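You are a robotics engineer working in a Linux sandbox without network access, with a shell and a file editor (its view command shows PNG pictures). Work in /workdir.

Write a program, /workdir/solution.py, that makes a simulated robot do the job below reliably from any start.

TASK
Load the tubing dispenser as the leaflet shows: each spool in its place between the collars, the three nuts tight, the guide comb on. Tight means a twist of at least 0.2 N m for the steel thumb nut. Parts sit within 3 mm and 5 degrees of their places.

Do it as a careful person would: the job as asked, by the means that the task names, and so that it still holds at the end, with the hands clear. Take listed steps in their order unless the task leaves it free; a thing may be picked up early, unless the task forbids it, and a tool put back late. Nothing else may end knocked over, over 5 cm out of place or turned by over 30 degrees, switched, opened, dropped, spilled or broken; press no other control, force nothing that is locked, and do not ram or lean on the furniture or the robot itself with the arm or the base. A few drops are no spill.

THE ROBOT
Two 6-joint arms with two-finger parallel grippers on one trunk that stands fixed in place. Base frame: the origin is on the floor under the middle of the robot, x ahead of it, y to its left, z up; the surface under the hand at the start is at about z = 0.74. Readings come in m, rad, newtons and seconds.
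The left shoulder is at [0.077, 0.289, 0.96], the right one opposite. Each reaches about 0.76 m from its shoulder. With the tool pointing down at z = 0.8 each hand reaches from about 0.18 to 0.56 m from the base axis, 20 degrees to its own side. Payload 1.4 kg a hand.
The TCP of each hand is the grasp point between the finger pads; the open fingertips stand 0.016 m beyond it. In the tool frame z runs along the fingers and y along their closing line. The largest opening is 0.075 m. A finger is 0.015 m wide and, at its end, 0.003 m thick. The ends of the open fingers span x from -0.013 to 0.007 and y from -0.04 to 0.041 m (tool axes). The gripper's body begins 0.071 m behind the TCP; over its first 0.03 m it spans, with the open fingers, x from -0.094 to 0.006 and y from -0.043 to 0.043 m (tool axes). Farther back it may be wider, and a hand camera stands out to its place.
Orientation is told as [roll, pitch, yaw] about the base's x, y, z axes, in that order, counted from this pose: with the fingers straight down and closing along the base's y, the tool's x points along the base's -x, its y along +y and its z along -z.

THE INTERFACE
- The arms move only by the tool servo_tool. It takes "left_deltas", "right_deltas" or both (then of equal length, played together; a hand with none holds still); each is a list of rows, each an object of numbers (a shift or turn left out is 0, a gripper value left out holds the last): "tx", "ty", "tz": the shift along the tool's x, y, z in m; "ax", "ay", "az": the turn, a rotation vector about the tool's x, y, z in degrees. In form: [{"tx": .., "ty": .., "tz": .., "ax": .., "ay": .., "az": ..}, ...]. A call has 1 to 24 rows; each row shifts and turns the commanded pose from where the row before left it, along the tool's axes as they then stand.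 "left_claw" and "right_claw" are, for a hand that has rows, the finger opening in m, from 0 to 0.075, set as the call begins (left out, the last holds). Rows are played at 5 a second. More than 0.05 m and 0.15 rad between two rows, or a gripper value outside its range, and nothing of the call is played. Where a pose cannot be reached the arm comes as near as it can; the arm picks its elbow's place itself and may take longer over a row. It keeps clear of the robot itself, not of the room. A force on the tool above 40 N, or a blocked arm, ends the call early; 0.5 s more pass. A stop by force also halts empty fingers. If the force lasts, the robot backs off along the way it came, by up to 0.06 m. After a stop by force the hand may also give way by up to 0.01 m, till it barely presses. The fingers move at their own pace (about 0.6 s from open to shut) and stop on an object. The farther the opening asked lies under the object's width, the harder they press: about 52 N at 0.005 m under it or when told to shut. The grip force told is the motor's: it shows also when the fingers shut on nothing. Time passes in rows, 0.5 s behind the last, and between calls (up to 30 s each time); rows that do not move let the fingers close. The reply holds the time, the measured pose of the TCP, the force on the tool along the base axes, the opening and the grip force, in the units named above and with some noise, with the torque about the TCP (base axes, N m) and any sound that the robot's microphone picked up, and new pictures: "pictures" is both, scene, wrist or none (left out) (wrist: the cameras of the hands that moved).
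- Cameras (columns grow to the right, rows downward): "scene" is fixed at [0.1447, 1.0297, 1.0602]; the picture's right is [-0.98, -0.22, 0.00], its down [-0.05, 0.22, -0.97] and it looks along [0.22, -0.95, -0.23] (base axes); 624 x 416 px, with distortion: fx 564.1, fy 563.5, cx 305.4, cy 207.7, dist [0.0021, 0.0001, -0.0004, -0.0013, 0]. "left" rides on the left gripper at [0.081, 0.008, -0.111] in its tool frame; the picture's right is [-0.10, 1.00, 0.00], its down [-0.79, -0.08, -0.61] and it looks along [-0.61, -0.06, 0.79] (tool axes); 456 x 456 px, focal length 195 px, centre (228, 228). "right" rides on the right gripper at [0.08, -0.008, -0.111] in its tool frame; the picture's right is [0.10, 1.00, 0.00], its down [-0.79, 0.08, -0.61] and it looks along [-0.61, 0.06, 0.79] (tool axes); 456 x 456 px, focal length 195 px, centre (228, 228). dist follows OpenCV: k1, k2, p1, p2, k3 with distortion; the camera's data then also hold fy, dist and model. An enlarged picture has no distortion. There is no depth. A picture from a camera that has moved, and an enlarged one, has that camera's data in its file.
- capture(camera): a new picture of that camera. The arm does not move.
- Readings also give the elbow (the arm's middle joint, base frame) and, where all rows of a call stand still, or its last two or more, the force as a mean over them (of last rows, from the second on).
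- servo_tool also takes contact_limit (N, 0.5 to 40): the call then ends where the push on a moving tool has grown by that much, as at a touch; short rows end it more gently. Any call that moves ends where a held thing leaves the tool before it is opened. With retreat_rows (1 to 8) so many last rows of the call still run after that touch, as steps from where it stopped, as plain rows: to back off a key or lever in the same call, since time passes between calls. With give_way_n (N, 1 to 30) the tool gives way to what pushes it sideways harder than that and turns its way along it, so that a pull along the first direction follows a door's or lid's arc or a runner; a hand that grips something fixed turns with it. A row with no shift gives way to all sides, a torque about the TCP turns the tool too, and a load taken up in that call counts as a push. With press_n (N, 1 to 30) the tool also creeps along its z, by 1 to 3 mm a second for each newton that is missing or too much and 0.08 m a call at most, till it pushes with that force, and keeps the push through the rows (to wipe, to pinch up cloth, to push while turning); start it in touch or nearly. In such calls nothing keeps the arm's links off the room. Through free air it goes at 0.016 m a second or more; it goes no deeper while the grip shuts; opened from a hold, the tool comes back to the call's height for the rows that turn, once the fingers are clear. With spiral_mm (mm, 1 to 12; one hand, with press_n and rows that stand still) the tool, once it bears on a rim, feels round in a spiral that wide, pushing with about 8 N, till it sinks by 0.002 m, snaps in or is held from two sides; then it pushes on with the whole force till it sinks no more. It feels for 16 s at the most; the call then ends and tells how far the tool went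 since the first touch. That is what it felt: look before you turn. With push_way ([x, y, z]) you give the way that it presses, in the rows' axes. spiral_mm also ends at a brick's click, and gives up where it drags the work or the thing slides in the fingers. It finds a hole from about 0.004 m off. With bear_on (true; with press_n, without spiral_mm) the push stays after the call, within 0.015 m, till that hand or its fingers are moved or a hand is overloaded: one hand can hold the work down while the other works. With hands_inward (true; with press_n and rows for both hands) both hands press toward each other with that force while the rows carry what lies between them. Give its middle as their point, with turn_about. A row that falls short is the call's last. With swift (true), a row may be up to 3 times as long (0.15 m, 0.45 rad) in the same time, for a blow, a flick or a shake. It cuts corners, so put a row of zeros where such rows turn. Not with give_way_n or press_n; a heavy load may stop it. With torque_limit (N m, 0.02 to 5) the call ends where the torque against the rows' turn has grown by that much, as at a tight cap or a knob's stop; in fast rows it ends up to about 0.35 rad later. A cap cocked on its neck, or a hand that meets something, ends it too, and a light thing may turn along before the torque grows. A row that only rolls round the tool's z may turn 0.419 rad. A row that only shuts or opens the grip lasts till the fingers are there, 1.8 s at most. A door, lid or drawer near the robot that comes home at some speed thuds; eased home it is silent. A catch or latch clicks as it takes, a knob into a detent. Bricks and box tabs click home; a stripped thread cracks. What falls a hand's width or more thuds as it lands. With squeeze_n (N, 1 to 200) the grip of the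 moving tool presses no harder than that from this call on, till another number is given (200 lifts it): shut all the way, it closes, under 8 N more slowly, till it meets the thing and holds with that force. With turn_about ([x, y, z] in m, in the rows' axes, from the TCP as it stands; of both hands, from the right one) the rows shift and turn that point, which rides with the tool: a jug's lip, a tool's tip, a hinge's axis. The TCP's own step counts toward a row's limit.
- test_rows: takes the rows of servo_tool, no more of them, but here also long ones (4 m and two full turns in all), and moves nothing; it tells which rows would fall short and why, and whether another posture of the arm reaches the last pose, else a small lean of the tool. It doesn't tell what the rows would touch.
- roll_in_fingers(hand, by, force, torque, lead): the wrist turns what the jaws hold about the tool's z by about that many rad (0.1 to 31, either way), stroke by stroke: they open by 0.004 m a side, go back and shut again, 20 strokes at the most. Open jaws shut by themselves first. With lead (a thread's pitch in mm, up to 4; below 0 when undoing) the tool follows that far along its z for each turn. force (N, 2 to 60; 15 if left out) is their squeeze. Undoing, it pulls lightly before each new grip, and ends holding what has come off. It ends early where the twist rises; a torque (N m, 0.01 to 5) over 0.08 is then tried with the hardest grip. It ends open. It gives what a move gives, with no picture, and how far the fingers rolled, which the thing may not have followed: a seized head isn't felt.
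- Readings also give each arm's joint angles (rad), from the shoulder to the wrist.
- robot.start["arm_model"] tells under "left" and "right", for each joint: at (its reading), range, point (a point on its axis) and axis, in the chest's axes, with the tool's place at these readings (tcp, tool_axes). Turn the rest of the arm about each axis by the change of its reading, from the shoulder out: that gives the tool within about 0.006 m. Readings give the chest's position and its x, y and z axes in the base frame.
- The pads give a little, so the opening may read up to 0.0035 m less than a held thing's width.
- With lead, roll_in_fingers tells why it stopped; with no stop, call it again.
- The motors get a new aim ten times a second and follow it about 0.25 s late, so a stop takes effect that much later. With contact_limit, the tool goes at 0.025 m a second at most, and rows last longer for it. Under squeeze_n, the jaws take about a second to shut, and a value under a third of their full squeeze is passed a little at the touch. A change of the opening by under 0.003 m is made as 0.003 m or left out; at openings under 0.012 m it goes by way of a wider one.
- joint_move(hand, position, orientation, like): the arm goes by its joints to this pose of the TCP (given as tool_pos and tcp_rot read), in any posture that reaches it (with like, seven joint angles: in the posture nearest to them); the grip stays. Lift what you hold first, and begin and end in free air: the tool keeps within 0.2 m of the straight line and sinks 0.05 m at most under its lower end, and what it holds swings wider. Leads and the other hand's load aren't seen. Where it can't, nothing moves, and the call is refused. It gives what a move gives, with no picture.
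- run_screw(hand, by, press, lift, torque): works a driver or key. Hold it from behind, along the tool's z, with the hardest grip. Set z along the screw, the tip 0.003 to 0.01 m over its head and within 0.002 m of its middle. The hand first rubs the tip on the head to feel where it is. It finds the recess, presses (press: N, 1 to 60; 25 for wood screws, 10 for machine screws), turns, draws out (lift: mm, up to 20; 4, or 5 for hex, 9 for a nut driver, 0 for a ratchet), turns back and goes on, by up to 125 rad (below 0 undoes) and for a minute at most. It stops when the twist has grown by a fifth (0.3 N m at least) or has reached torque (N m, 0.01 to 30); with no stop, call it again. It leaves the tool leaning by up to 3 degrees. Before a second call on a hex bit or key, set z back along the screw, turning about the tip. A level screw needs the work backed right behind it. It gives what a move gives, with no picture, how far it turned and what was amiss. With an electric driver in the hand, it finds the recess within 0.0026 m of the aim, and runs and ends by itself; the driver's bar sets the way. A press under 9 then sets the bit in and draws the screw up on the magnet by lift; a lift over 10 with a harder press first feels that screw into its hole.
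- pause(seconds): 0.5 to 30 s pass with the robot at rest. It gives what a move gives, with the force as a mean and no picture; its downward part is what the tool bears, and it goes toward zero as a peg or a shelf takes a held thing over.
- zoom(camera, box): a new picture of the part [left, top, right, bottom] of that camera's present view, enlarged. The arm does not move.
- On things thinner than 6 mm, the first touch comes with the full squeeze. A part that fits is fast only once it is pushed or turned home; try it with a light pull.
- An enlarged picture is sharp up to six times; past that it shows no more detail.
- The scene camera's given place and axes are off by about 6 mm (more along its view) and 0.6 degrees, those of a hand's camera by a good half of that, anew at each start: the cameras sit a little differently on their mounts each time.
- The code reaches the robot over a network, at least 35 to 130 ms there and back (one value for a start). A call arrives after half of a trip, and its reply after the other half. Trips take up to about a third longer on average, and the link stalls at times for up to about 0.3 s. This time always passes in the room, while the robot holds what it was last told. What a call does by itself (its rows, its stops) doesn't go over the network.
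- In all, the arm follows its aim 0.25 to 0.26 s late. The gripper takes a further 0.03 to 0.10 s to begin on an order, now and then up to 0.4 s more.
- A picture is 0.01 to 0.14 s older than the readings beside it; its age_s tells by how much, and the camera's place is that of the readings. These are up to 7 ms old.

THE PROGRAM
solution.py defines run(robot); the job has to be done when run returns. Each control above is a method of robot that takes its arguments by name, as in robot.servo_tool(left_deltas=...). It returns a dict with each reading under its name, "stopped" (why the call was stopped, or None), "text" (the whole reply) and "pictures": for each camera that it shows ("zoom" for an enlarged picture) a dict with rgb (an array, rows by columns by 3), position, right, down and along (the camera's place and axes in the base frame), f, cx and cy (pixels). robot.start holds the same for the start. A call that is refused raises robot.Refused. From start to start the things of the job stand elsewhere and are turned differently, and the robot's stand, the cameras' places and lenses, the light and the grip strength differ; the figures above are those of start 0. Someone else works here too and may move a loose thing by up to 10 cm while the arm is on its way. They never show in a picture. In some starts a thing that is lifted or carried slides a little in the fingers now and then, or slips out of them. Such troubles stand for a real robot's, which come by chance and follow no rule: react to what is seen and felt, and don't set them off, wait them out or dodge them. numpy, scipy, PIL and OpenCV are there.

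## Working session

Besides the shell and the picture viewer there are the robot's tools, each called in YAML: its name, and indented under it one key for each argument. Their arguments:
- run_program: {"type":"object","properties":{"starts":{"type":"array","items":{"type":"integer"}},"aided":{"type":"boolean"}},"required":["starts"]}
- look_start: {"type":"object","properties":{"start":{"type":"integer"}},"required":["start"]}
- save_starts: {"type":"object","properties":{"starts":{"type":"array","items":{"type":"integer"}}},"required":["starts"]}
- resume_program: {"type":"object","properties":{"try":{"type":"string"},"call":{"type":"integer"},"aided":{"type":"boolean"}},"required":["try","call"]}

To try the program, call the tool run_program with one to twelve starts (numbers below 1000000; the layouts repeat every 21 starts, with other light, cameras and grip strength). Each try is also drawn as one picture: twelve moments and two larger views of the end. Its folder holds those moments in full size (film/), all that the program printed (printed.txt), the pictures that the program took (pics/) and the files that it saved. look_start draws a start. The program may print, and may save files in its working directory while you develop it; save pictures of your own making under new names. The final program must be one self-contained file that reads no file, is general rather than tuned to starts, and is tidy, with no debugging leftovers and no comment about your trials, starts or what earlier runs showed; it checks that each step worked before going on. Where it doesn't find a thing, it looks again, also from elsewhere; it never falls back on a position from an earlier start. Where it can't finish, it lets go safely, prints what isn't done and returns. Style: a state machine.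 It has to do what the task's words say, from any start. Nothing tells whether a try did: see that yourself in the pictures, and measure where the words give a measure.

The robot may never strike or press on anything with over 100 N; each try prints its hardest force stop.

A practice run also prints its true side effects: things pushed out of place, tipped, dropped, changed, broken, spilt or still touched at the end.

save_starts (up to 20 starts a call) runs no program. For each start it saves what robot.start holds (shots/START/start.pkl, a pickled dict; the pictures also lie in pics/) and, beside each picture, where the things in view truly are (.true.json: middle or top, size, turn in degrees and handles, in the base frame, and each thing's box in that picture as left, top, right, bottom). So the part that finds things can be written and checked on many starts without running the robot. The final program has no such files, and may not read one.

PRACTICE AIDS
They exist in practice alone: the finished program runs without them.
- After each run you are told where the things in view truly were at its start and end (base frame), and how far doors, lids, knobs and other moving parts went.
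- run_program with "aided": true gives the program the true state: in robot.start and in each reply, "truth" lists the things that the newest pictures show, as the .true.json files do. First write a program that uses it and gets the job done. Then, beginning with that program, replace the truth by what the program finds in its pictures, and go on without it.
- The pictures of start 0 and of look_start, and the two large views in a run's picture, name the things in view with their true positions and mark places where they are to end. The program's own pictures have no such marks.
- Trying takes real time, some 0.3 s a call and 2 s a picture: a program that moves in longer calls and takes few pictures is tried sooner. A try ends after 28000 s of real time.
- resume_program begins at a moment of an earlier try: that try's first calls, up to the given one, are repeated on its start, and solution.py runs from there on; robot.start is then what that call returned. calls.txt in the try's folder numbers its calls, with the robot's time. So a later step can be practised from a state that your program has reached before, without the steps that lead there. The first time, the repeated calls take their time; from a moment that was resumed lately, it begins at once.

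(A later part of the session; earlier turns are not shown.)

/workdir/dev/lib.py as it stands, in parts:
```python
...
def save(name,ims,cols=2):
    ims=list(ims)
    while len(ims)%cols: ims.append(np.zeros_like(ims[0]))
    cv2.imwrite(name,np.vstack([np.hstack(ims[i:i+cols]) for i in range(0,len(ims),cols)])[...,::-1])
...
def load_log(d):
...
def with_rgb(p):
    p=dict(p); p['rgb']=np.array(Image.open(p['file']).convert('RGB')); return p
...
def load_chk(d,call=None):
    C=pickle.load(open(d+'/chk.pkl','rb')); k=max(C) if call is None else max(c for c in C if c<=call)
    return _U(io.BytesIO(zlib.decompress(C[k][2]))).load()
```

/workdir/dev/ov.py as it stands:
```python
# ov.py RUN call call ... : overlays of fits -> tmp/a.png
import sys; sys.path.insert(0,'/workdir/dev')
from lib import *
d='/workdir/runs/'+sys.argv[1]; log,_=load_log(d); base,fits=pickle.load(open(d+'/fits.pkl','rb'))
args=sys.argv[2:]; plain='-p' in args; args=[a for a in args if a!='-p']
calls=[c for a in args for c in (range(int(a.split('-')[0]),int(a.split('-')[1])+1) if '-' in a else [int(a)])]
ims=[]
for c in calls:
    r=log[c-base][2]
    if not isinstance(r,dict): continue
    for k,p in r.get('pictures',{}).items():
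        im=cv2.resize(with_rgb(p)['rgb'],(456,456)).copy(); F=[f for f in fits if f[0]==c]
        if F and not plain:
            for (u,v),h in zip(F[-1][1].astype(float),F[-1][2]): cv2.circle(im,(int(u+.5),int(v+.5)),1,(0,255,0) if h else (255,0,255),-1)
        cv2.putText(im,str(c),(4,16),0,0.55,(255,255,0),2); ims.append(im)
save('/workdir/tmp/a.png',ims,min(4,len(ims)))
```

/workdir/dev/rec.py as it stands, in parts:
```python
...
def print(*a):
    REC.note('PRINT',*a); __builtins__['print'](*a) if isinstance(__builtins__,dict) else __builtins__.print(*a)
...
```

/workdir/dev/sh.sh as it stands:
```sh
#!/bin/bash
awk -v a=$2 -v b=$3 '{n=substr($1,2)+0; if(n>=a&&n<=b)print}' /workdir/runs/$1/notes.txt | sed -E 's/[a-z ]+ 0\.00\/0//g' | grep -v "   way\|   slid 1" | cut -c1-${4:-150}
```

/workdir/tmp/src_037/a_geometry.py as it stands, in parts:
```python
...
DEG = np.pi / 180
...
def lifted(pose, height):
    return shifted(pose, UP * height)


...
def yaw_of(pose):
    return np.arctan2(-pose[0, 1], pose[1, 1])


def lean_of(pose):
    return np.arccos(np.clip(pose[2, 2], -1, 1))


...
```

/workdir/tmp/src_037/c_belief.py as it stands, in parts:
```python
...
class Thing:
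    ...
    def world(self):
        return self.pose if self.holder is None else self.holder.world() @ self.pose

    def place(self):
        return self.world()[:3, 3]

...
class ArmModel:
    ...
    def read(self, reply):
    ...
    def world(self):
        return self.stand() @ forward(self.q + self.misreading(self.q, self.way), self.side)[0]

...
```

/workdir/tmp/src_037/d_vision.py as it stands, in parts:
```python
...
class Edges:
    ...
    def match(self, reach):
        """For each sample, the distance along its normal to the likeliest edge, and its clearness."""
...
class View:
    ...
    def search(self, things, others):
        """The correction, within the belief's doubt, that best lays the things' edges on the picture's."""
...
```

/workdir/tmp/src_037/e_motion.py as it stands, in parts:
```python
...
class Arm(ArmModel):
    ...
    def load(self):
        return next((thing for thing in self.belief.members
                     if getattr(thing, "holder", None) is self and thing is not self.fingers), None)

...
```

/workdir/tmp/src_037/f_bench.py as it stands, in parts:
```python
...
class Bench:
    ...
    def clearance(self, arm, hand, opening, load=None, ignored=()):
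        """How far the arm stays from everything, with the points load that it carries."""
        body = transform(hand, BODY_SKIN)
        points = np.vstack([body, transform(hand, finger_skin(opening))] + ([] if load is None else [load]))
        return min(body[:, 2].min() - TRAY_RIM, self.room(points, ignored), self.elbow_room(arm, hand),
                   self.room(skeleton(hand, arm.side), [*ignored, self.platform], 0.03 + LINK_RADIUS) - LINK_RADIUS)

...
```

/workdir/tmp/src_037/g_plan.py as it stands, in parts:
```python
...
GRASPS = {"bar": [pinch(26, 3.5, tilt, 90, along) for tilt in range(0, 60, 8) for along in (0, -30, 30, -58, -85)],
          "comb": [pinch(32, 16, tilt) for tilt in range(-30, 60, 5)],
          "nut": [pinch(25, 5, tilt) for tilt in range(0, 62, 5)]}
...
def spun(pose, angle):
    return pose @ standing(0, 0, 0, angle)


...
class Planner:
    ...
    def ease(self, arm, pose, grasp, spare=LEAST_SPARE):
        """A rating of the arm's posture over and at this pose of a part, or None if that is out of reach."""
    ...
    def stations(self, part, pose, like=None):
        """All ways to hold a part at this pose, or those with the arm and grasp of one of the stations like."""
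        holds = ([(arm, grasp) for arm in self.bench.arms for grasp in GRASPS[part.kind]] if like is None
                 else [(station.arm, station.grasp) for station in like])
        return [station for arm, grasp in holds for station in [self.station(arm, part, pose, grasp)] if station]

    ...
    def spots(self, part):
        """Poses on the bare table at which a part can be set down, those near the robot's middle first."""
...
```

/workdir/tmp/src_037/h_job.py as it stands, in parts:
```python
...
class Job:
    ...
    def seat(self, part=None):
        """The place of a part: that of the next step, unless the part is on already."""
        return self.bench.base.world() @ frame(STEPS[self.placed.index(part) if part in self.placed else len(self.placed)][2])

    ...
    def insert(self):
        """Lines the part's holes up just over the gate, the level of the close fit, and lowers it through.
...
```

View /workdir/tmp/a.png

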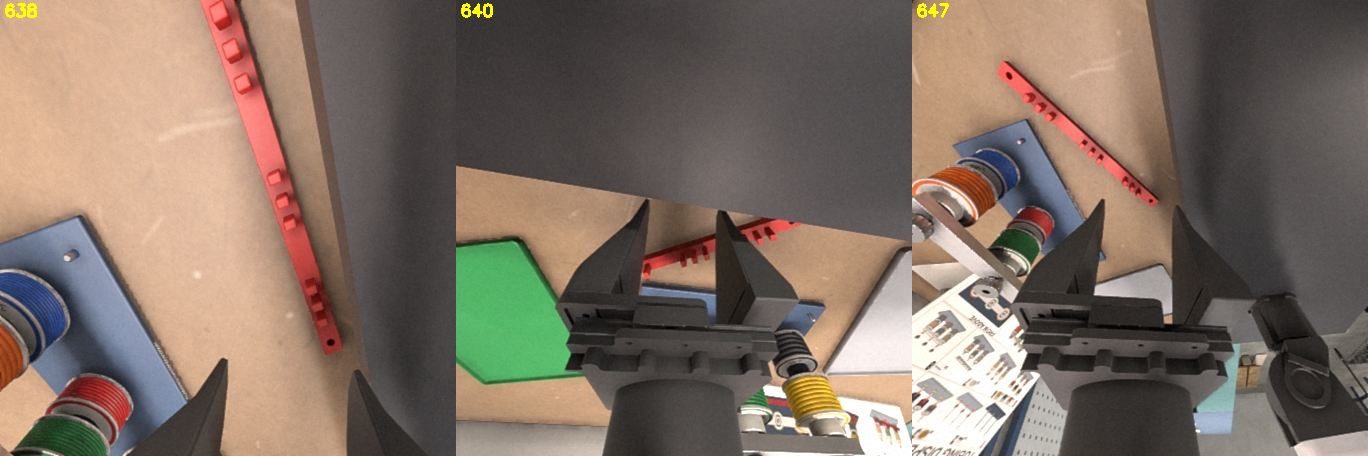

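```bash
cd /workdir && python3 - <<'E'
import sys; sys.path.insert(0,'/workdir/dev')
from lib import *
log,_=load_log('/workdir/runs/037_start99')
t=log[0][2].get('truth'); print([x['name'] for x in t])
for c in (23,638,640,647):
    t=log[c][2].get('truth'); print(c,t and [(x['name']) for x in t])
E
ls shots | head -40; cat runs/037_start99/printed.txt
```

```text
['brass foot collar', 'brass foot collar', 'brass foot collar', 'black tubing spool', 'red tubing spool', 'blue tubing spool', 'black spacer', 'black spacer', 'black spacer', 'yellow tubing spool', 'green tubing spool', 'orange tubing spool', 'white brake collar', 'white brake collar', 'white brake collar', 'top bar']
23 ['brass foot collar', 'brass foot collar', 'brass foot collar', 'black tubing spool', 'red tubing spool', 'blue tubing spool', 'black spacer', 'black spacer', 'black spacer', 'yellow tubing spool', 'green tubing spool', 'orange tubing spool', 'white brake collar', 'white brake collar', 'white brake collar', 'top bar']
638 ['brass foot collar', 'brass foot collar', 'brass foot collar', 'black tubing spool', 'red tubing spool', 'blue tubing spool', 'black spacer', 'black spacer', 'black spacer', 'yellow tubing spool', 'green tubing spool', 'orange tubing spool', 'white brake collar', 'white brake collar', 'white brake collar', 'top bar']
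640 ['brass foot collar', 'brass foot collar', 'brass foot collar', 'black tubing spool', 'red tubing spool', 'blue tubing spool', 'black spacer', 'black spacer', 'black spacer', 'yellow tubing spool', 'green tubing spool', 'orange tubing spool', 'white brake collar', 'white brake collar', 'white brake collar', 'top bar']
647 ['brass foot collar', 'brass foot collar', 'brass foot collar', 'black tubing spool', 'red tubing spool', 'blue tubing spool', 'black spacer', 'black spacer', 'black spacer', 'yellow tubing spool', 'green tubing spool', 'orange tubing spool', 'white brake collar', 'white brake collar', 'white brake collar', 'top bar']
0
1
10
11
12
13
14
15
16
17
18
19
2
3
4
5
6
7
8
9
Step 20: the fingers did not get the nut.
Step 20: the right arm was stopped in row 21 (right hand): the held thing left the tool; the commanded pose is now the measured one.
Step 20: the fingers did not get the comb.
Step 20: the comb or its place is out of reach.
Step 20: no comb is to be found.
Step 20: the comb or its place is out of reach.
Step 20: no comb is to be found.
Step 20: the comb or its place is out of reach.
Not done. Not in place: comb. Nuts not tight: 0.
placed 19 tight 3 calls 775 real 3141 s
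```

```bash
cd /workdir && cat > tmp/q2.py <<'E'
import sys; sys.path.insert(0,'/workdir/dev')
from replay import *
run='037_start99'
job=load_chk('/workdir/runs/'+run,664)
import lib
class Q:
    def note(s,*a): pass
lib.REC=Q()
print(job.state)
P=job.planner; B=job.bench
comb=[p for p in B.parts if p.kind=='comb'][0]
print(comb.known,comb.place(),yaw_of(comb.world())/DEG,'base',B.base.place(),yaw_of(B.base.world())/DEG)
goals=P.stations(comb,job.seat())
print('goals',[(g.arm.name,round(180-lean_of(g.grasp.hand)/DEG),round(g.merit,2)) for g in goals])
src=P.stations(comb,comb.world())
print('src',[(g.arm.name,round(180-lean_of(g.grasp.hand)/DEG),round(g.merit,2)) for g in src])
for arm in B.arms:
  for t,g in zip(range(-30,60,5),GRASPS['comb']):
    for turn in (0,np.pi):
        each=spun(comb.world(),turn)
        e=P.ease(arm,each,g)
        if e is not None: print(arm.name,t,turn,round(e,2),[round(B.clearance(arm,lifted(each@g.hand,h),g.opening,ignored=[comb])*1000,1) for h in (0,0.03)])
sp=P.spots(comb); print(len(sp))
for s in sp[::max(1,len(sp)//30)]:
    print(s[:2,3],round(yaw_of(s)/DEG),len(P.stations(comb,s,goals)),len(P.stations(comb,s,src)))
cv2.imwrite('/workdir/tmp/a.png',cv2.resize((B.bare[::-1,::-1]*255).astype(np.uint8),None,fx=3,fy=3,interpolation=0))
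E
python3 tmp/q2.py
```

```text
recover
True [0.26 0.04 0.74] 29.577296228854216 base [0.39 0.12 0.74] -0.30472246103224765
goals [('right', 30, np.float64(-0.24)), ('right', 25, np.float64(-0.26)), ('right', 20, np.float64(-0.54)), ('right', 15, np.float64(-0.58)), ('right', 40, np.float64(0.3)), ('left', 40, np.float64(0.44))]
src []
right -20 0 -0.38 [np.float64(-30.1), np.float64(-5.9)]
right -15 0 0.4 [np.float64(-19.6), np.float64(-5.2)]
right -10 0 0.43 [np.float64(-5.3), np.float64(-2.5)]
right -5 0 0.47 [np.float64(0.3), np.float64(1.7)]
right 0 0 0.5 [np.float64(-1.5), np.float64(3.8)]
right 5 0 0.77 [np.float64(-9.0), np.float64(12.7)]
right 10 0 0.79 [np.float64(-16.0), np.float64(12.9)]
right 15 0 0.66 [np.float64(-22.2), np.float64(4.1)]
right 20 0 0.67 [np.float64(-31.3), np.float64(-5.3)]
right 25 0 0.69 [np.float64(-36.5), np.float64(-15.3)]
right 30 0 0.65 [np.float64(-37.4), np.float64(-25.8)]
right 35 0 0.61 [np.float64(-36.4), np.float64(-36.6)]
right 40 0 0.57 [np.float64(-33.1), np.float64(-37.4)]
right 45 0 0.53 [np.float64(-30.7), np.float64(-36.9)]
right 50 0 0.64 [np.float64(-28.2), np.float64(-37.5)]
right 55 0 0.6 [np.float64(-28.7), np.float64(-37.5)]
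left -30 0 0.37 [np.float64(-30.2), np.float64(-11.8)]
left -30 3.141592653589793 0.32 [np.float64(-36.6), np.float64(-36.8)]
left -25 0 0.4 [np.float64(-23.5), np.float64(-5.9)]
left -25 3.141592653589793 0.36 [np.float64(-36.5), np.float64(-36.1)]
left -20 0 0.44 [np.float64(-16.2), np.float64(-5.9)]
left -20 3.141592653589793 0.39 [np.float64(-36.2), np.float64(-35.7)]
left -15 0 0.47 [np.float64(-13.5), np.float64(-5.2)]
left -15 3.141592653589793 0.43 [np.float64(-35.6), np.float64(-33.2)]
left -10 0 0.51 [np.float64(-4.9), np.float64(-2.5)]
left -10 3.141592653589793 0.47 [np.float64(-34.7), np.float64(-24.3)]
left -5 0 0.55 [np.float64(0.3), np.float64(1.7)]
left -5 3.141592653589793 0.5 [np.float64(-30.1), np.float64(-15.9)]
left 0 0 0.59 [np.float64(-1.5), np.float64(3.8)]
left 0 3.141592653589793 0.52 [np.float64(-24.3), np.float64(-8.0)]
left 5 0 0.61 [np.float64(-9.0), np.float64(12.7)]
left 5 3.141592653589793 0.52 [np.float64(-18.9), np.float64(-0.7)]
left 10 0 0.61 [np.float64(-16.0), np.float64(12.9)]
left 10 3.141592653589793 0.53 [np.float64(-12.9), np.float64(6.0)]
left 15 0 0.46 [np.float64(-22.2), np.float64(4.1)]
left 15 3.141592653589793 0.53 [np.float64(-6.3), np.float64(0.9)]
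left 20 0 0.47 [np.float64(-31.3), np.float64(-5.3)]
left 20 3.141592653589793 0.53 [np.float64(-9.5), np.float64(-5.3)]
left 25 0 0.47 [np.float64(-36.5), np.float64(-15.3)]
left 25 3.141592653589793 0.53 [np.float64(-14.0), np.float64(-5.1)]
left 30 0 0.41 [np.float64(-37.4), np.float64(-25.8)]
left 30 3.141592653589793 0.16 [np.float64(-15.0), np.float64(-7.6)]
left 35 0 0.35 [np.float64(-36.4), np.float64(-36.6)]
left 35 3.141592653589793 -0.24 [np.float64(-15.6), np.float64(-15.6)]
left 40 0 0.29 [np.float64(-33.1), np.float64(-37.4)]
left 45 0 0.23 [np.float64(-30.7), np.float64(-36.9)]
left 50 0 0.32 [np.float64(-28.2), np.float64(-37.5)]
left 55 0 -0.17 [np.float64(-28.7), np.float64(-37.5)]
492
[ 0.34 -0.06] -90 2 0
[ 0.38 -0.06] -80 5 0
[0.28 0.02] 20 0 0
[0.28 0.08] 10 0 0
[0.26 0.02] 10 0 0
[0.26 0.06] -20 0 0
[0.28 0.14] 0 0 0
[0.26 0.12] 0 0 0
[ 0.24 -0.04] -20 4 0
[ 0.44 -0.06] -80 5 0
[ 0.24 -0.1 ] -20 4 0
[ 0.24 -0.12] 0 4 0
[0.24 0.14] -10 0 0
[0.34 0.28] -80 1 0
[0.36 0.28] -80 1 0
[ 0.5  -0.02] -70 6 0
[ 0.24 -0.26] 10 4 0
[0.52 0.04] -40 0 0
[0.52 0.12] 10 0 0
[ 0.54 -0.02] -70 1 0
[0.52 0.18] 20 0 0
[0.54 0.1 ] 10 0 0
[0.56 0.  ] 30 2 0
[ 0.56 -0.04] 30 1 0
[0.56 0.06] 10 0 0
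[0.56 0.14] 30 1 0
[0.58 0.  ] 70 1 0
[0.58 0.02] -50 1 0
[0.58 0.04] -90 0 0
[0.58 0.06] -40 1 0
[0.58 0.12] 50 1 0
```

```bash
cd /workdir && dev/sh.sh 037_start100 436 500 200; python3 dev/ov.py 037_start100 445 450 452 454 456 458 460 462 -p; cat runs/037_start100/printed.txt; ls runs/037_start100/film
```

```text
[436]    fit nut 0.93/61 | 
[436]    confirm nut [93.4]
[436] == choose 16
[436] == approach 16 nut left tilt 40 merit 1.09 seat  lean 0 0.00
[440]    fit nut 0.63/61 | base 0.40/109 spool 0.29/88 spool 0.38/94 nut 0.40/65
[440]    confirm nut [63.2]
[442]    fit nut 0.76/61 | 
[442]    confirm nut [76.]
[443]    land [ 0.6 -0.4] high [0.4]
[443] == pick 16
[446]    fit nut 0.98/49 | base 0.32/82
[446]    confirm nut [98.]
[446] == carry 16
[447] STOPPED stopped in row 6 (left hand): the held thing left the tool; the commanded pose is now the measured one
[447] PRINT Step 17: the left arm was stopped in row 6 (left hand): the held thing left the tool; the commanded pose is now the measured one.
[447] == recover 16
[448] == search 16
[450]    fit base 0.77/179 | spool 0.26/12 comb 0.22/260
[452]    fit base 0.72/197 | comb 0.17/261
[452]    fit comb 0.32/264 | 
[454]    fit base 0.83/193 | space 0.38/2 spool 0.35/35 nut 0.42/63
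[454]    fit comb 0.66/317 | 
[457]    fit  | nut 0.00/1
[459]    fit base 0.77/251 | white 0.38/21 white 0.26/21
[461]    fit base 0.80/113 | 
[464]    fit base 0.70/146 | spool 0.36/211 white 0.08/10
[466]    fit base 0.60/259 | space 0.00/1 white 0.29/21 white 0.41/34 white 0.25/20
[468]    fit base 0.73/119 | 
[471]    fit  | 
[473]    fit base 0.86/223 | white 0.35/20
[475]    fit base 0.74/128 | 
[477]    fit base 0.77/207 | white 0.38/21
[479]    fit  | 
[481]    fit  | white 0.15/20
[483]    fit base 0.71/266 | spool 0.30/132 spool 0.39/165 spool 0.34/202 white 0.34/29 white 0.39/36 white 0.25/20
[485]    fit base 0.54/158 | brass 0.00/3 spool 0.39/226 white 0.32/25
[487]    fit base 0.63/261 | spool 0.38/234 spool 0.32/197 white 0.33/32
[489]    fit  | 
[489] == choose 16
[491]    fit  | 
[493]    fit  | 
[495]    fit base 0.83/114 | 
[497]    fit base 0.76/196 | 
[500]    fit base 0.63/151 | white 0.12/8
Step 8: the spacer is not where it was.
Step 17: the left arm was stopped in row 6 (left hand): the held thing left the tool; the commanded pose is now the measured one.
Step 19: no nut is to be found.
Step 19: no nut is to be found.
Step 19: no nut is to be found.
Step 19: no nut is to be found.
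Step 19: no nut is to be found.
Step 19: no nut is to be found.
Not done. Not in place: nut, comb. Nuts not tight: 3.
placed 18 tight 0 calls 781 real 2311 s
00_0s.png
01_35s.png
02_86s.png
03_123s.png
04_184s.png
05_289s.png
06_400s.png
07_628s.png
08_751s.png
09_883s.png
10_1090s.png
11_1237s.png
```

```bash
cd /workdir && cat src/d_vision2.py
```

```text
# ---------------------------------------------------------------- finding things anywhere on the table

AREA, FARTHEST_SIGHT = np.array([(0.1, -0.62), (0.86, 0.72)]), 0.46
TRAY_FLOOR, TRAY_RIM, TABLE_CELL = TABLE + 4 * MM, TABLE + 10 * MM, 5 * MM
SPOOL_HUES = {"red": (-5, 15), "orange": (23, 12), "yellow": (52, 17), "green": (130, 40), "blue": (222, 35)}


def ramp(value, zero, one):
    return np.clip((value - zero) / (one - zero), 0, 1)


def hue_saturation_value(rgb):
    return np.moveaxis(cv2.cvtColor(np.atleast_3d(rgb).astype(np.float32), cv2.COLOR_RGB2HSV), 2, 0)


def likeness(rgb, kind):
    """How well each pixel has the colour of the upper face of this kind of thing, from 0 to 1."""
    hue, saturation, value = hue_saturation_value(rgb)

    def near(wanted, within):
        return ramp(np.abs(wrap(hue - wanted, 360)), within + 8, within)

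    if kind == "base":
        return near(218, 25) * ramp(saturation, 0.15, 0.28)
    if kind == "comb":
        return near(0, 10) * ramp(saturation, 0.4, 0.55)
    if kind == "brass collar":
        return near(52, 14) * ramp(saturation, 0.25, 0.45)
    if kind == "table":
        return near(30, 12) * ramp(saturation, 0.08, 0.14) * ramp(saturation, 0.55, 0.48) * ramp(value, 50, 70)
    if kind == "spacer":
        return ramp(value, 115, 85) * ramp(saturation, 0.55, 0.35)
    return ramp(saturation, 0.22, 0.12) * (ramp(value, 60, 100) if kind in ("nut", "bar") else ramp(value, 150, 190))


def cells(size):
    xs, ys = (np.arange(low, high, size) for low, high in AREA.T)
    return np.stack(np.meshgrid(xs, ys, indexing="ij"), -1)


def from_above(view, z, size):
    """The picture as seen from above on the level z: colours, which cells it shows, and their places."""
    places = cells(size)
    camera = view.arm.camera()
    local = (np.dstack([places, np.full(places.shape[:2], z)]) - camera[:3, 3]) @ camera[:3, :3]
    pixels = view.centre + view.f * local[..., :2] / local[..., 2:].clip(0.01)
    coarse = np.dstack(np.meshgrid(*(np.arange(2, side, 4.0) for side in view.rgb.shape[1::-1])))
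    rays = np.dstack([(coarse - view.centre) / view.f, np.ones(coarse.shape[:2])]).reshape(-1, 3)
    clear = view.shows(transform(camera, 0.2 * rays), coarse.reshape(-1, 2), []).reshape(coarse.shape[:2])
    clear = cv2.erode(clear.astype(np.float32), np.ones((3, 3)), borderType=cv2.BORDER_CONSTANT, borderValue=0)
    shown = (sample(clear, pixels / 4 - 0.5) > 0.5) & (local[..., 2] > 0.03) & (local[..., 2] < view.f * 3.2 * MM)
    return sample(view.rgb, pixels), shown, places


def peaks(merit, least, apart):
    tops = np.argwhere((merit > least) & (merit >= cv2.dilate(merit, np.ones((apart, apart)))))
    return sorted(map(tuple, tops), key=lambda cell: -merit[cell])[:10]


def round_candidates(view, kind):
    """Merits and poses of places that show the upper face of a round thing of this kind."""
    shape, size = SHAPES[kind], 1.25 * MM
    rgb, shown, places = from_above(view, TRAY_FLOOR + shape.height, size)
    half = int(shape.reach / size) + 6
    across, down = np.meshgrid(*[np.arange(-half, half + 1.0) * size] * 2)
    radii, twice = np.hypot(across, down), 2 * np.arctan2(down, across)
    bore = 4.2 * MM if kind == "nut" else 7.6 * MM

    def mean_over(image, weights):
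        return cv2.filter2D(image.astype(np.float32), -1, weights.astype(np.float32)) / np.abs(weights).sum()

    field = edge_field(*gradients(rgb)) * shown[..., None]
    rim = np.exp(-0.5 * ((radii - shape.reach) / size) ** 2)
    roundness = (mean_over(field[..., 0], rim * np.cos(twice)) + mean_over(field[..., 1], rim * np.sin(twice)))
    colour = likeness(rgb, kind) * shown
    face = mean_over(colour, (radii > bore + 1.5 * MM) & (radii < min(shape.reach - 1.5 * MM, 21 * MM)))
    around = mean_over(colour, (radii > shape.reach + 2 * MM) & (radii < shape.reach + 5 * MM))
    merit = roundness * np.clip(face - 0.5 * around, 0, 1)
    merit *= np.linalg.norm(places - view.arm.camera()[:2, 3], axis=2) < FARTHEST_SIGHT
    return [(merit[cell], standing(*places[cell], TRAY_FLOOR)) for cell in peaks(merit, 0.12, half)]


def long_candidates(view, kind):
    """Merits and poses of places that show a long thing of this kind."""
    box, size = SHAPES[kind].solids[0].limits, 2.5 * MM
    rgb, shown, _ = from_above(view, TABLE + box[2, 1], size)
    alike = likeness(rgb, kind)
    votes = ((alike - (likeness(rgb, "table") if kind == "base" else 1 - alike)) * shown).astype(np.float32)
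    inner = tuple(int(span / size) | 1 for span in np.ptp(box[1::-1], axis=1))
    outer = tuple(span + 8 for span in inner)
    side, found, distinct = int(np.hypot(*votes.shape)), [], []
    for yaw in np.arange(-90, 90, 2.0):
        warp = cv2.getRotationMatrix2D((votes.shape[1] / 2, votes.shape[0] / 2), -yaw, 1)
        warp[:, 2] += (side - np.array(votes.shape[::-1])) / 2
        upright = cv2.warpAffine(votes, warp, (side, side))
        inside, whole = (cv2.boxFilter(upright, -1, extent, normalize=False) for extent in (inner, outer))
        merit = 0.65 * inside / np.prod(inner) - 0.35 * (whole - inside) / (np.prod(outer) - np.prod(inner))
        for cell in peaks(merit, 0.4, 15):
            column, row = cv2.invertAffineTransform(warp) @ (*cell[::-1], 1)
            middle = standing(*(AREA[0] + size * np.array([row, column])), TABLE, yaw * DEG)
            found.append((merit[cell], middle @ frame((-box[0].mean(), 0, 0))))
    for merit, pose in sorted(found, key=lambda each: -each[0]):
        if all(gap(pose, other)[0] > 0.05 for _, other in distinct):
            distinct.append((merit, pose))
    return distinct[:3]


def bare_table(view):
    """For each cell of the table, whether the view shows it empty."""
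    rgb, shown, _ = from_above(view, TABLE, TABLE_CELL)
    return (likeness(rgb, "table") > 0.5) & shown


def floor_under(view, pose, shape):
    """The level of what a round thing stands on, the table or a tray, as it shows in front of the thing."""
    around = circle(shape.reach + 5 * MM, 0)[:, :3]
    in_front = transform(pose, around[around @ transform(inverse(pose), view.arm.camera()[:3, 3]) > 0])
    bare = likeness(sample(view.rgb, view.project(in_front)[0]), "table")
    return TABLE if bare.mean() > 0.85 else TRAY_FLOOR


def along_sight(view, pose, level):
    """The pose on this level that looks the same in the view."""
    sight = pose[:3, 3] - view.arm.camera()[:3, 3]
    return shifted(pose, sight * (level - pose[2, 3]) / sight[2])


def spool_colour(view, spool, others):
    """The colour of the tubing on a spool, else that of the ring on its flange; None if too little of them shows."""
    toward = transform(inverse(spool.world()), view.arm.camera()[:3, 3])
    angles, heights = np.meshgrid(np.arctan2(toward[1], toward[0]) + np.linspace(-0.9, 0.9, 9), np.linspace(6, 30, 7))
    tubing = np.dstack([26.7 * np.cos(angles), 26.7 * np.sin(angles), heights]).reshape(-1, 3) * MM
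    for points in (transform(spool.world(), each) for each in (tubing, circle(25.2 * MM, SPOOL.height)[:, :3])):
        pixels = view.project(points)[0]
        pixels = pixels[view.shows(points, pixels, others, [spool], np.zeros(len(points), int))]
        if len(pixels) >= 16:
            hue, saturation, value = hue_saturation_value(sample(view.rgb, pixels))
            shares = {name: np.mean((np.abs(wrap(hue - wanted, 360)) < within) & (saturation > 0.25))
                      for name, (wanted, within) in SPOOL_HUES.items()}
            shares["black"] = np.mean((saturation < 0.25) & (value < 110))
            if max(shares.values()) > 0.6:
                return max(shares, key=shares.get)
    return None


def bar_holes_show(view, pose):
    """Whether two of the three holes of a bar at this pose stand out from its face."""
    holes_and_face = [sample(view.rgb, view.project(transform(pose, [(0, (y + beside) * MM, BAR.height) for y in RODS]))[0])
                      for beside in (0, 11, -11)]
    hole, *face = np.array(holes_and_face, float).mean(axis=(2, 3))
    return np.count_nonzero(hole < 0.85 * np.min(face, axis=0)) >= 2
```

View /workdir/tmp/a.png

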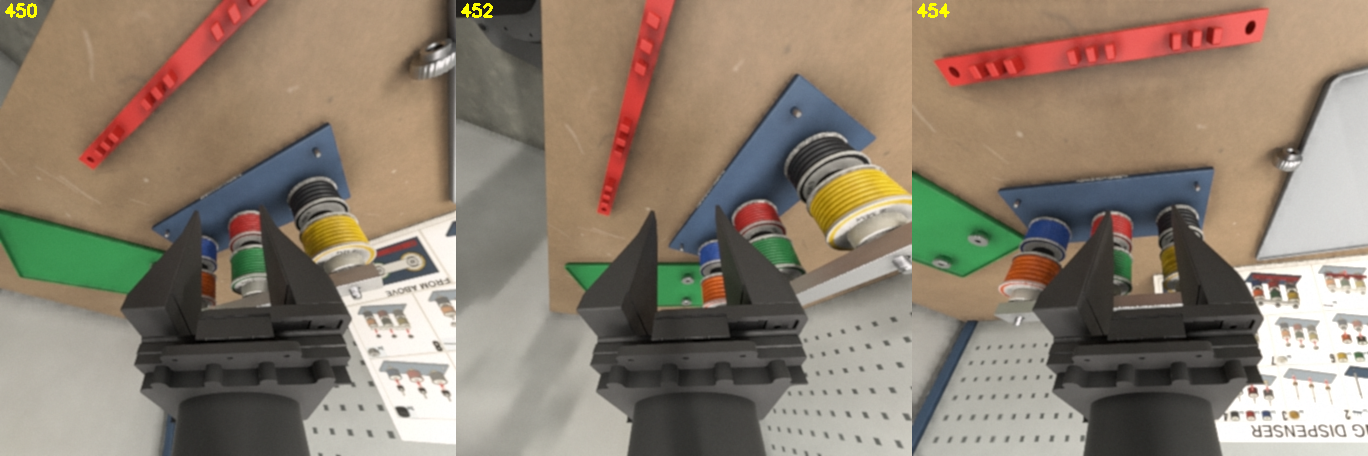

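View /workdir/runs/037_start100/film.png

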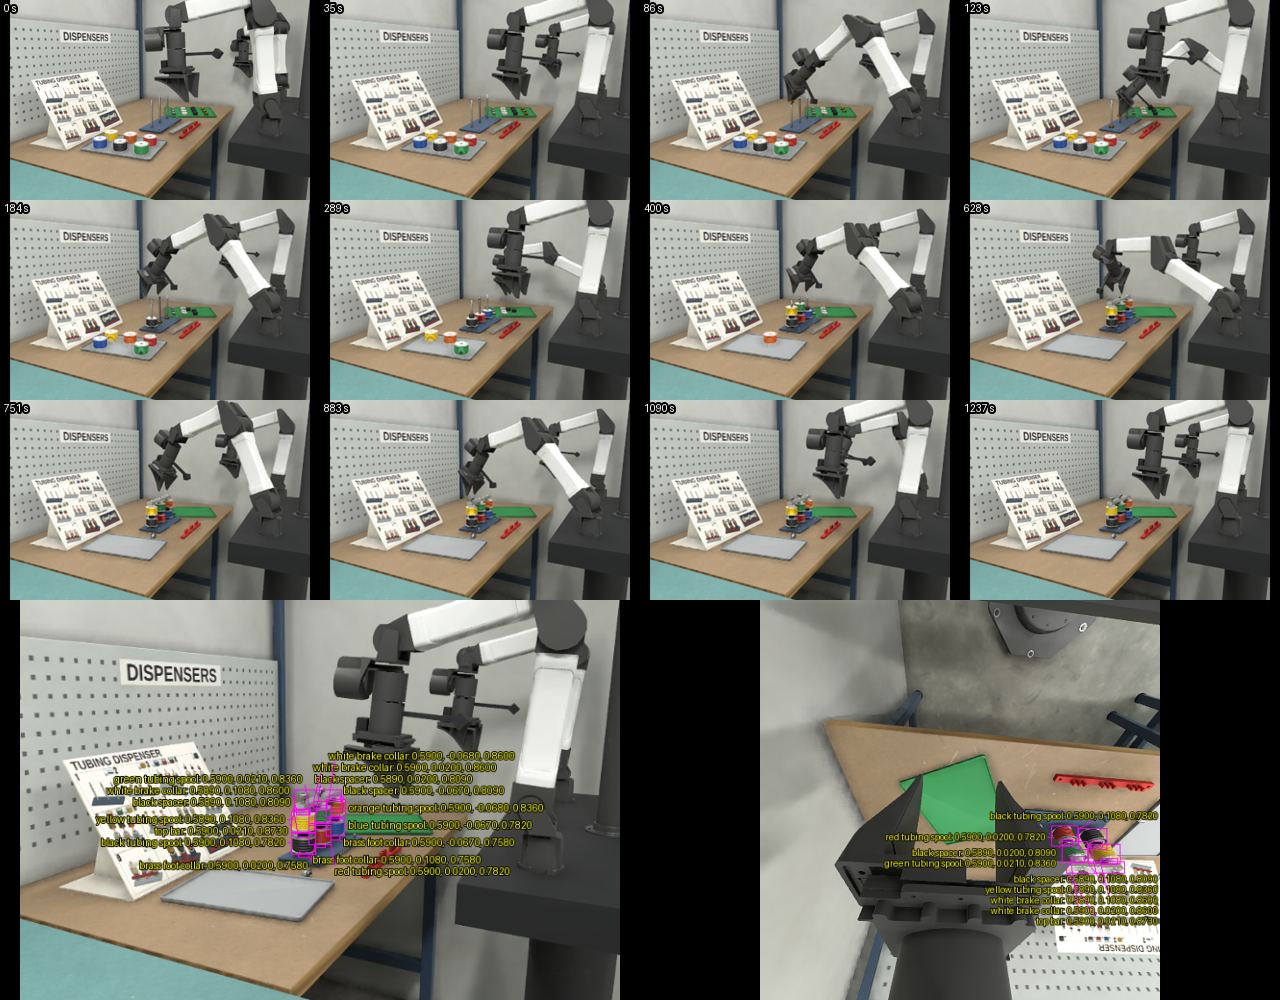

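```bash
cd /workdir && cat > tmp/q3.py <<'E'
import sys; sys.path.insert(0,'/workdir/dev')
from lib import *
log,_=load_log('/workdir/runs/037_start100')
ims=[]
def pic(c): return with_rgb(list(log[c][2]['pictures'].values())[0])['rgb']
ims.append(cv2.resize(pic(450)[20:110,366:456],(450,450),interpolation=cv2.INTER_CUBIC))
ims.append(cv2.resize(pic(454)[130:190,345:405],(450,450),interpolation=cv2.INTER_CUBIC))
ims.append(cv2.resize(pic(446),(450,450),interpolation=cv2.INTER_CUBIC))
ims.append(cv2.resize(pic(442),(450,450),interpolation=cv2.INTER_CUBIC))
save('/workdir/tmp/a.png',ims,4)
for c in range(443,449): r=log[c][2]; print(c,log[c][0],r.get('left_tool_pos'),r.get('left_opening'),r.get('left_grip_force'),r.get('clock'))
print(log[447][2]['text'])
E
python3 tmp/q3.py; grep -h "left the tool" -B3 runs/03[4-7]*/notes.txt | grep -E "==|STOPPED" | cut -c1-110 | awk '{print $2,$3,$4,$5,$6}' | sort | uniq -c | sort -rn | head -40
```

```text
443 servo_tool [0.3544, 0.0567, 0.7702] 0.0464 0.0 710.2
444 servo_tool [0.3544, 0.0568, 0.7701] 0.0244 50.3 711.2
445 servo_tool [0.3552, 0.0569, 0.8019] 0.0244 50.1 712.9
446 zoom None None None None
447 servo_tool [0.4583, 0.0683, 0.9102] 0.0 38.6 716.2
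448 servo_tool [0.4585, 0.0687, 0.9101] 0.0447 0.1 717.3
clock: 716.2
left_tool_pos: [0.4583, 0.0683, 0.9102]
left_tcp_rot: [-0.054, -0.754, -0.112]
left_force: [-0.9, -0.1, -0.2]
left_moment: [0.01, -0.01, -0.02]
left_opening: 0.0
left_grip_force: 38.6
left_joint angles: [0.592, 0.312, 0.0, 1.881, 0.234, 1.841, 0.356]
left_elbow: [0.1437, 0.244, 1.2111]
right_tool_pos: [0.2881, -0.3129, 0.9776]
right_tcp_rot: [-0.008, -0.138, -0.003]
right_force: [-1.0, 0.1, 0.6]
right_moment: [-0.02, 0.0, 0.02]
right_opening: 0.0455
right_grip_force: 0.1
right_joint angles: [-0.045, -0.127, 0.0, 1.939, 1.19, 1.574, -0.044]
right_elbow: [0.047, -0.299, 1.2221]
left joints allow a turn about the tool's z of: [2.443, -1.745]
chest position: [0.0002, -0.0002, 0.96]
chest axes: [[1.0, 0.0, 0.0], [0.0, 1.0, 0.0], [0.0, 0.0, 1.0]]
stopped in row 6 (left hand): the held thing left the tool; the commanded pose is now the measured one
      7 STOPPED stopped in row 5
      5 STOPPED stopped in row 23
      3 STOPPED stopped in row 19
      2 STOPPED stopped in row 8
      2 STOPPED stopped in row 21
      2 == run_down 19  
      2 == carry 2  
      1 STOPPED stopped in row 6
      1 STOPPED stopped in row 4
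      1 STOPPED stopped in row 22
      1 STOPPED stopped in row 20
      1 STOPPED stopped in row 17
      1 == pick 19  
      1 == pick 18  
      1 == pick 17  
      1 == pick 16  
      1 == pick 1  
      1 == carry 7  
      1 == carry 19  
      1 == carry 16  
      1 == carry 0  
```

View /workdir/tmp/a.png

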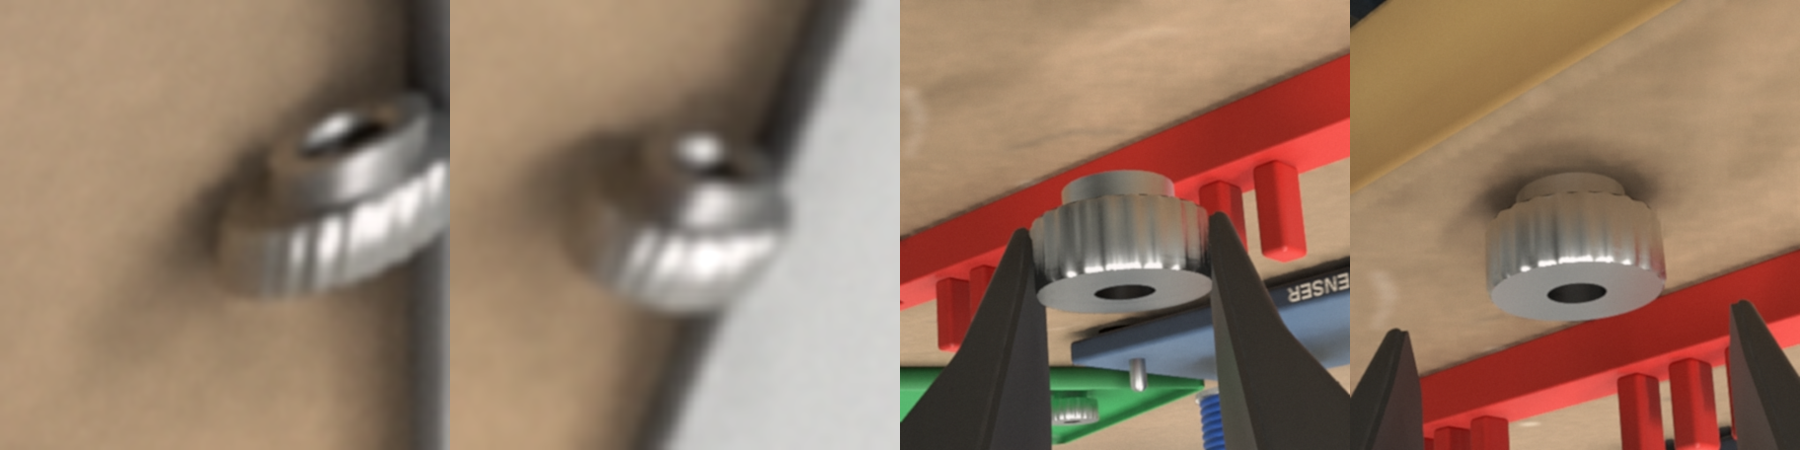

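```bash
cd /workdir && cat > tmp/q4.py <<'E'
import sys; sys.path.insert(0,'/workdir/dev')
from lib import *
import re
for d in sorted(glob.glob('/workdir/runs/0[23]*')):
    if not os.path.exists(d+'/notes.txt'): continue
    L=open(d+'/notes.txt').read().split('\n')
    log=None; st=''; ap=''
    for i,l in enumerate(L):
        m=re.match(r'\[(\d+)\] == (\w+) (\d+)(.*)',l)
        if m:
            st=m.group(2)+' '+m.group(3); k0=int(m.group(1))
            if m.group(2)=='approach': ap=m.group(4)[:28]
        if 'STOPPED' in l and 'left the tool' in l and not st.startswith(('run_down','tighten')):
            if log is None:
                log,_=pickle.load(open(d+'/log.pkl','rb')); base=pickle.load(open(d+'/fits.pkl','rb'))[0] if os.path.exists(d+'/fits.pkl') else 0
            c=int(re.match(r'\[(\d+)\]',l).group(1)); r=log[c-base][2]; side='left' if 'left hand' in l else 'right'
            # time of the grip
            g=c-base-1
            while g>0 and not(isinstance(log[g][1],dict) and log[g][1].get(side+'_claw')==0): g-=1
            rows=len(log[c-base][1][side+'_deltas'])
            prev=next(log[j][2] for j in range(c-base-1,0,-1) if 'clock' in log[j][2])
            print(os.path.basename(d),c,st,ap,re.search(r'row \d+',l).group(0),'of',rows,'z %.3f'%r[side+'_tool_pos'][2],'zprev %.3f'%prev[side+'_tool_pos'][2],'t since grip %.1f'%(r['clock']-log[g][2]['clock']),'thud' in r['text'])
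E
python3 tmp/q4.py; ls runs | wc -l
```

```text
031_start10 27 carry 0  brass collar right tilt 30  row 6 of 16 z 0.901 zprev 0.796 t since grip 4.0 False
034_start0 348 pick 17  nut right tilt 25 merit 1.2 row 5 of 5 z 0.804 zprev 0.771 t since grip 1.5 False
035_start46 377 pick 16  nut right tilt 45 merit 1.0 row 5 of 5 z 0.792 zprev 0.760 t since grip 1.8 False
036_start63 64 carry 2  brass collar right tilt 5 m row 5 of 15 z 0.857 zprev 0.795 t since grip 4.0 False
036_start75 70 carry 2  brass collar right tilt 30  row 5 of 15 z 0.848 zprev 0.792 t since grip 4.2 False
036_start77 44 pick 1  brass collar right tilt 45  row 5 of 5 z 0.801 zprev 0.768 t since grip 1.6 False
036_start82 27 carry 0  brass collar left tilt 30 m row 8 of 18 z 0.951 zprev 0.801 t since grip 5.5 True
037_start100 447 carry 16  nut left tilt 40 merit 1.09 row 6 of 16 z 0.910 zprev 0.802 t since grip 5.0 False
037_start86 160 carry 7  spacer right tilt 35 merit  row 4 of 16 z 0.860 zprev 0.801 t since grip 3.9 False
037_start90 739 pick 19  comb left tilt 0 merit 0.59 row 5 of 5 z 0.804 zprev 0.772 t since grip 1.9 False
037_start94 453 pick 18  nut right tilt 25 merit 1.2 row 5 of 5 z 0.801 zprev 0.767 t since grip 1.6 False
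037_start94 710 carry 19  comb right tilt 40 merit 0. row 8 of 12 z 0.840 zprev 0.810 t since grip 4.4 False
131
```

```bash
cd /workdir && cat src/a_geometry.py dev/ed.py dev/res.py dev/x.py dev/build.sh
```

```text
"""Loads the tubing dispenser as its leaflet shows.

The arms are soft and their readings are degrees off, so all fine work is steered by the hand
cameras: one Kalman filter holds the errors of both arms and the poses of all things, and is
corrected by fitting the things' edges to each picture. A state machine takes the leaflet's
steps one by one, and checks each before it goes on.
"""
import contextlib
import functools
import itertools

import cv2
import numpy as np

MM = 0.001
DEG = np.pi / 180
UP = np.array([0.0, 0.0, 1.0])
TABLE = 0.74


# ---------------------------------------------------------------- frames (4 x 4 matrices)

def rot(vector):
    return cv2.Rodrigues(np.array(vector, float))[0]


def rotvec(matrix):
    return cv2.Rodrigues(np.ascontiguousarray(matrix[:3, :3]))[0].ravel()


def frame(place=(0, 0, 0), axes=np.eye(3)):
    pose = np.eye(4)
    pose[:3, :3], pose[:3, 3] = axes, place
    return pose


def standing(x, y, z, yaw=0.0):
    return frame((x, y, z), rot(UP * yaw))


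def inverse(pose):
    return frame(-pose[:3, 3] @ pose[:3, :3], pose[:3, :3].T)


def transform(pose, points):
    return np.asarray(points) @ pose[:3, :3].T + pose[:3, 3]


def shifted(pose, shift):
    return frame(pose[:3, 3] + shift, pose[:3, :3])


def lifted(pose, height):
    return shifted(pose, UP * height)


def turned(pose, vector, about):
    turn = rot(vector)
    return frame(about + turn @ (pose[:3, 3] - about), turn @ pose[:3, :3])


def between(first, last, part):
    turn = rotvec(first[:3, :3].T @ last[:3, :3])
    return frame(first[:3, 3] + part * (last[:3, 3] - first[:3, 3]), first[:3, :3] @ rot(part * turn))


def gap(first, last):
    """Distance and angle between two poses."""
    return length(last[:3, 3] - first[:3, 3]), length(rotvec(first[:3, :3].T @ last[:3, :3]))


def length(vector):
    return float(np.linalg.norm(vector))


def wrap(angle, period=2 * np.pi):
    return (angle + period / 2) % period - period / 2


def yaw_of(pose):
    return np.arctan2(-pose[0, 1], pose[1, 1])


def lean_of(pose):
    return np.arccos(np.clip(pose[2, 2], -1, 1))


def angles_of(hand):
    """Roll, pitch and yaw of a hand, as the robot tells them."""
    turn = hand[:3, :3] @ hand_axes(0, 0)
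    return np.array([np.arctan2(turn[2, 1], turn[2, 2]), -np.arcsin(turn[2, 0]), np.arctan2(turn[1, 0], turn[0, 0])])


def hand_axes(yaw, tilt):
    """Tool axes with a level closing line and the fingers tilted from straight down toward yaw."""
    return rot(UP * yaw) @ rot((0, -tilt, 0)) @ np.diag([-1.0, 1.0, -1.0])


def twists(points, axes):
    """Velocity at the origin and spin (6 x n) of unit turns about these axes through these points."""
    return np.concatenate([np.cross(points, axes), axes], axis=-1).T


def free_twists(pose, axes):
    """Twists of the shifts along, and the turns about, these axes at the origin of pose."""
    return np.hstack([np.vstack([axes, np.zeros((3, 3))]), twists(pose[:3, 3], axes.T)])


# ---------------------------------------------------------------- kinematics of one arm

SHOULDER = np.array([0.06, 0.3, 0.96])
SHOULDER_OUT, UPPER_ARM, FOREARM, WRIST, ELBOW_BEND = 0.02, 0.264, 0.2522, 0.0741, 0.2402
WRIST_TO_TCP, WRIST_MOTOR = np.array([0.0439, 0.0, 0.1662]), 0.056
LOWEST = np.array([-2.583, -1.536, 0.035, -1.536, 0.035, -2.059])
HIGHEST = np.array([3.019, 2.059, 3.054, 1.536, 3.107, 2.059])
LINK_WEIGHTS = np.array([13.7, 9.8, 4.4, 3.9, 5.9])


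def arm_plane(azimuth):
    cos, sin = np.cos(azimuth), np.sin(azimuth)
    return np.array([cos, sin, 0.0]), np.array([-sin, cos, 0.0])


def forward(q, side):
    """Tool pose, and a point on and the direction of each joint's axis; side is 1 on the left."""
    out, across = arm_plane(-side * q[0])

    def ray(angle):
        return np.sin(angle) * out + np.cos(angle) * UP

    root = SHOULDER * (1, side, 1)
    shoulder = root + SHOULDER_OUT * out
    elbow = shoulder + UPPER_ARM * ray(q[1])
    knuckle = elbow + FOREARM * ray(q[1] + q[2] - ELBOW_BEND)
    pitch = q[1] + q[2] + q[3]
    wrist = knuckle + WRIST * ray(pitch)
    swing = side * ray(pitch - np.pi / 2)
    axes = (rot(swing * (q[4] - np.pi / 2)) @ np.stack([-side * swing, across, ray(pitch)], 1)
            @ rot(-side * q[5] * UP))
    return (frame(wrist + axes @ WRIST_TO_TCP, axes),
            np.array([root, shoulder, elbow, knuckle, wrist, wrist]),
            np.array([-side * UP, across, across, across, swing, -side * axes[:, 2]]))


def backward(pose, side):
    """Joint angles for a tool pose, and how much farther the arm could stretch."""
    axes = pose[:3, :3]
    wrist = pose[:3, 3] - axes @ WRIST_TO_TCP - SHOULDER * (1, side, 1)
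    azimuth = np.arctan2(wrist[1], wrist[0])
    out, across = arm_plane(azimuth)
    pitch = np.arctan2(axes[:, 2] @ out, axes[2, 2]) % (2 * np.pi)
    along, normal = np.sin(pitch) * out + np.cos(pitch) * UP, np.sin(pitch) * UP - np.cos(pitch) * out
    swing = np.arcsin(np.clip(axes[:, 2] @ across, -1, 1))
    far, high = wrist @ out - SHOULDER_OUT - WRIST * np.sin(pitch), wrist[2] - WRIST * np.cos(pitch)
    span = np.hypot(far, high)
    bend = np.arccos(np.clip((span ** 2 - UPPER_ARM ** 2 - FOREARM ** 2) / (2 * UPPER_ARM * FOREARM), -1, 1))
    raised = np.arctan2(far, high) - np.arctan2(FOREARM * np.sin(bend), UPPER_ARM + FOREARM * np.cos(bend))
    roll = (rot(normal * swing) @ np.stack([-normal, across, along], 1)).T @ axes
    q = np.array([-side * azimuth, raised, bend + ELBOW_BEND, pitch - raised - bend - ELBOW_BEND,
                  np.pi / 2 + side * swing, -side * np.arctan2(roll[1, 0], roll[0, 0])])
    return q, UPPER_ARM + FOREARM - span


def skeleton(hand, side):
    """Points along the links of the arm, and in the motor that stands out from its wrist."""
    _, (_, shoulder, elbow, knuckle, wrist, _), axes = forward(backward(hand, side)[0], side)
    motor = wrist + WRIST_MOTOR * side * axes[4]
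    links = (shoulder, elbow, 8), (elbow, knuckle, 9), (knuckle, wrist, 4), (knuckle, motor, 4), (wrist, motor, 3)
    return np.vstack([np.linspace(*link)[1:] for link in links])


def gravity_torques(q, side):
    pose, points, axes = forward(q, side)
    centres = np.vstack([(points[1:4] + points[2:5]) / 2, points[4] + np.outer([0.02, 0.075], pose[:3, 2])])
    levers = centres[None] - points[:, None]
    torques = levers[..., 0] * axes[:, 1:2] - levers[..., 1] * axes[:, :1]
    return (np.triu(torques, -1) * LINK_WEIGHTS).sum(1)


def sub(p,*pairs):
    p='/workdir/src/'+p; s=open(p).read()
    for a,b in zip(pairs[::2],pairs[1::2]):
        if isinstance(a,tuple):
            i=s.index(a[0]); j=s.index(a[1],i) if a[1] else len(s); s=s[:i]+b+s[j:]
        else:
            assert s.count(a)==1,(a,s.count(a)); s=s.replace(a,b)
    open(p,'w').write(s)
# res.py RUN [call] : writes dev/r.py with the checkpoint at or before call
import sys,pickle,base64
C=pickle.load(open('/workdir/runs/'+sys.argv[1]+'/chk.pkl','rb'))
if len(sys.argv)<3: print({k:v[:2] for k,v in C.items()}); sys.exit()
k=max(c for c in C if c<=int(sys.argv[2])); print(k,C[k][:2])
open('/workdir/dev/r.py','w').write('RESUME=(%d,%r)\n'%(k,base64.b64encode(C[k][2]).decode()))
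MOST_TROUBLES=5
#!/bin/bash
# build.sh [extra files appended after src]
cd /workdir; cat src/*.py "$@" > solution.py; python3 -m py_compile solution.py && wc -l solution.py
```

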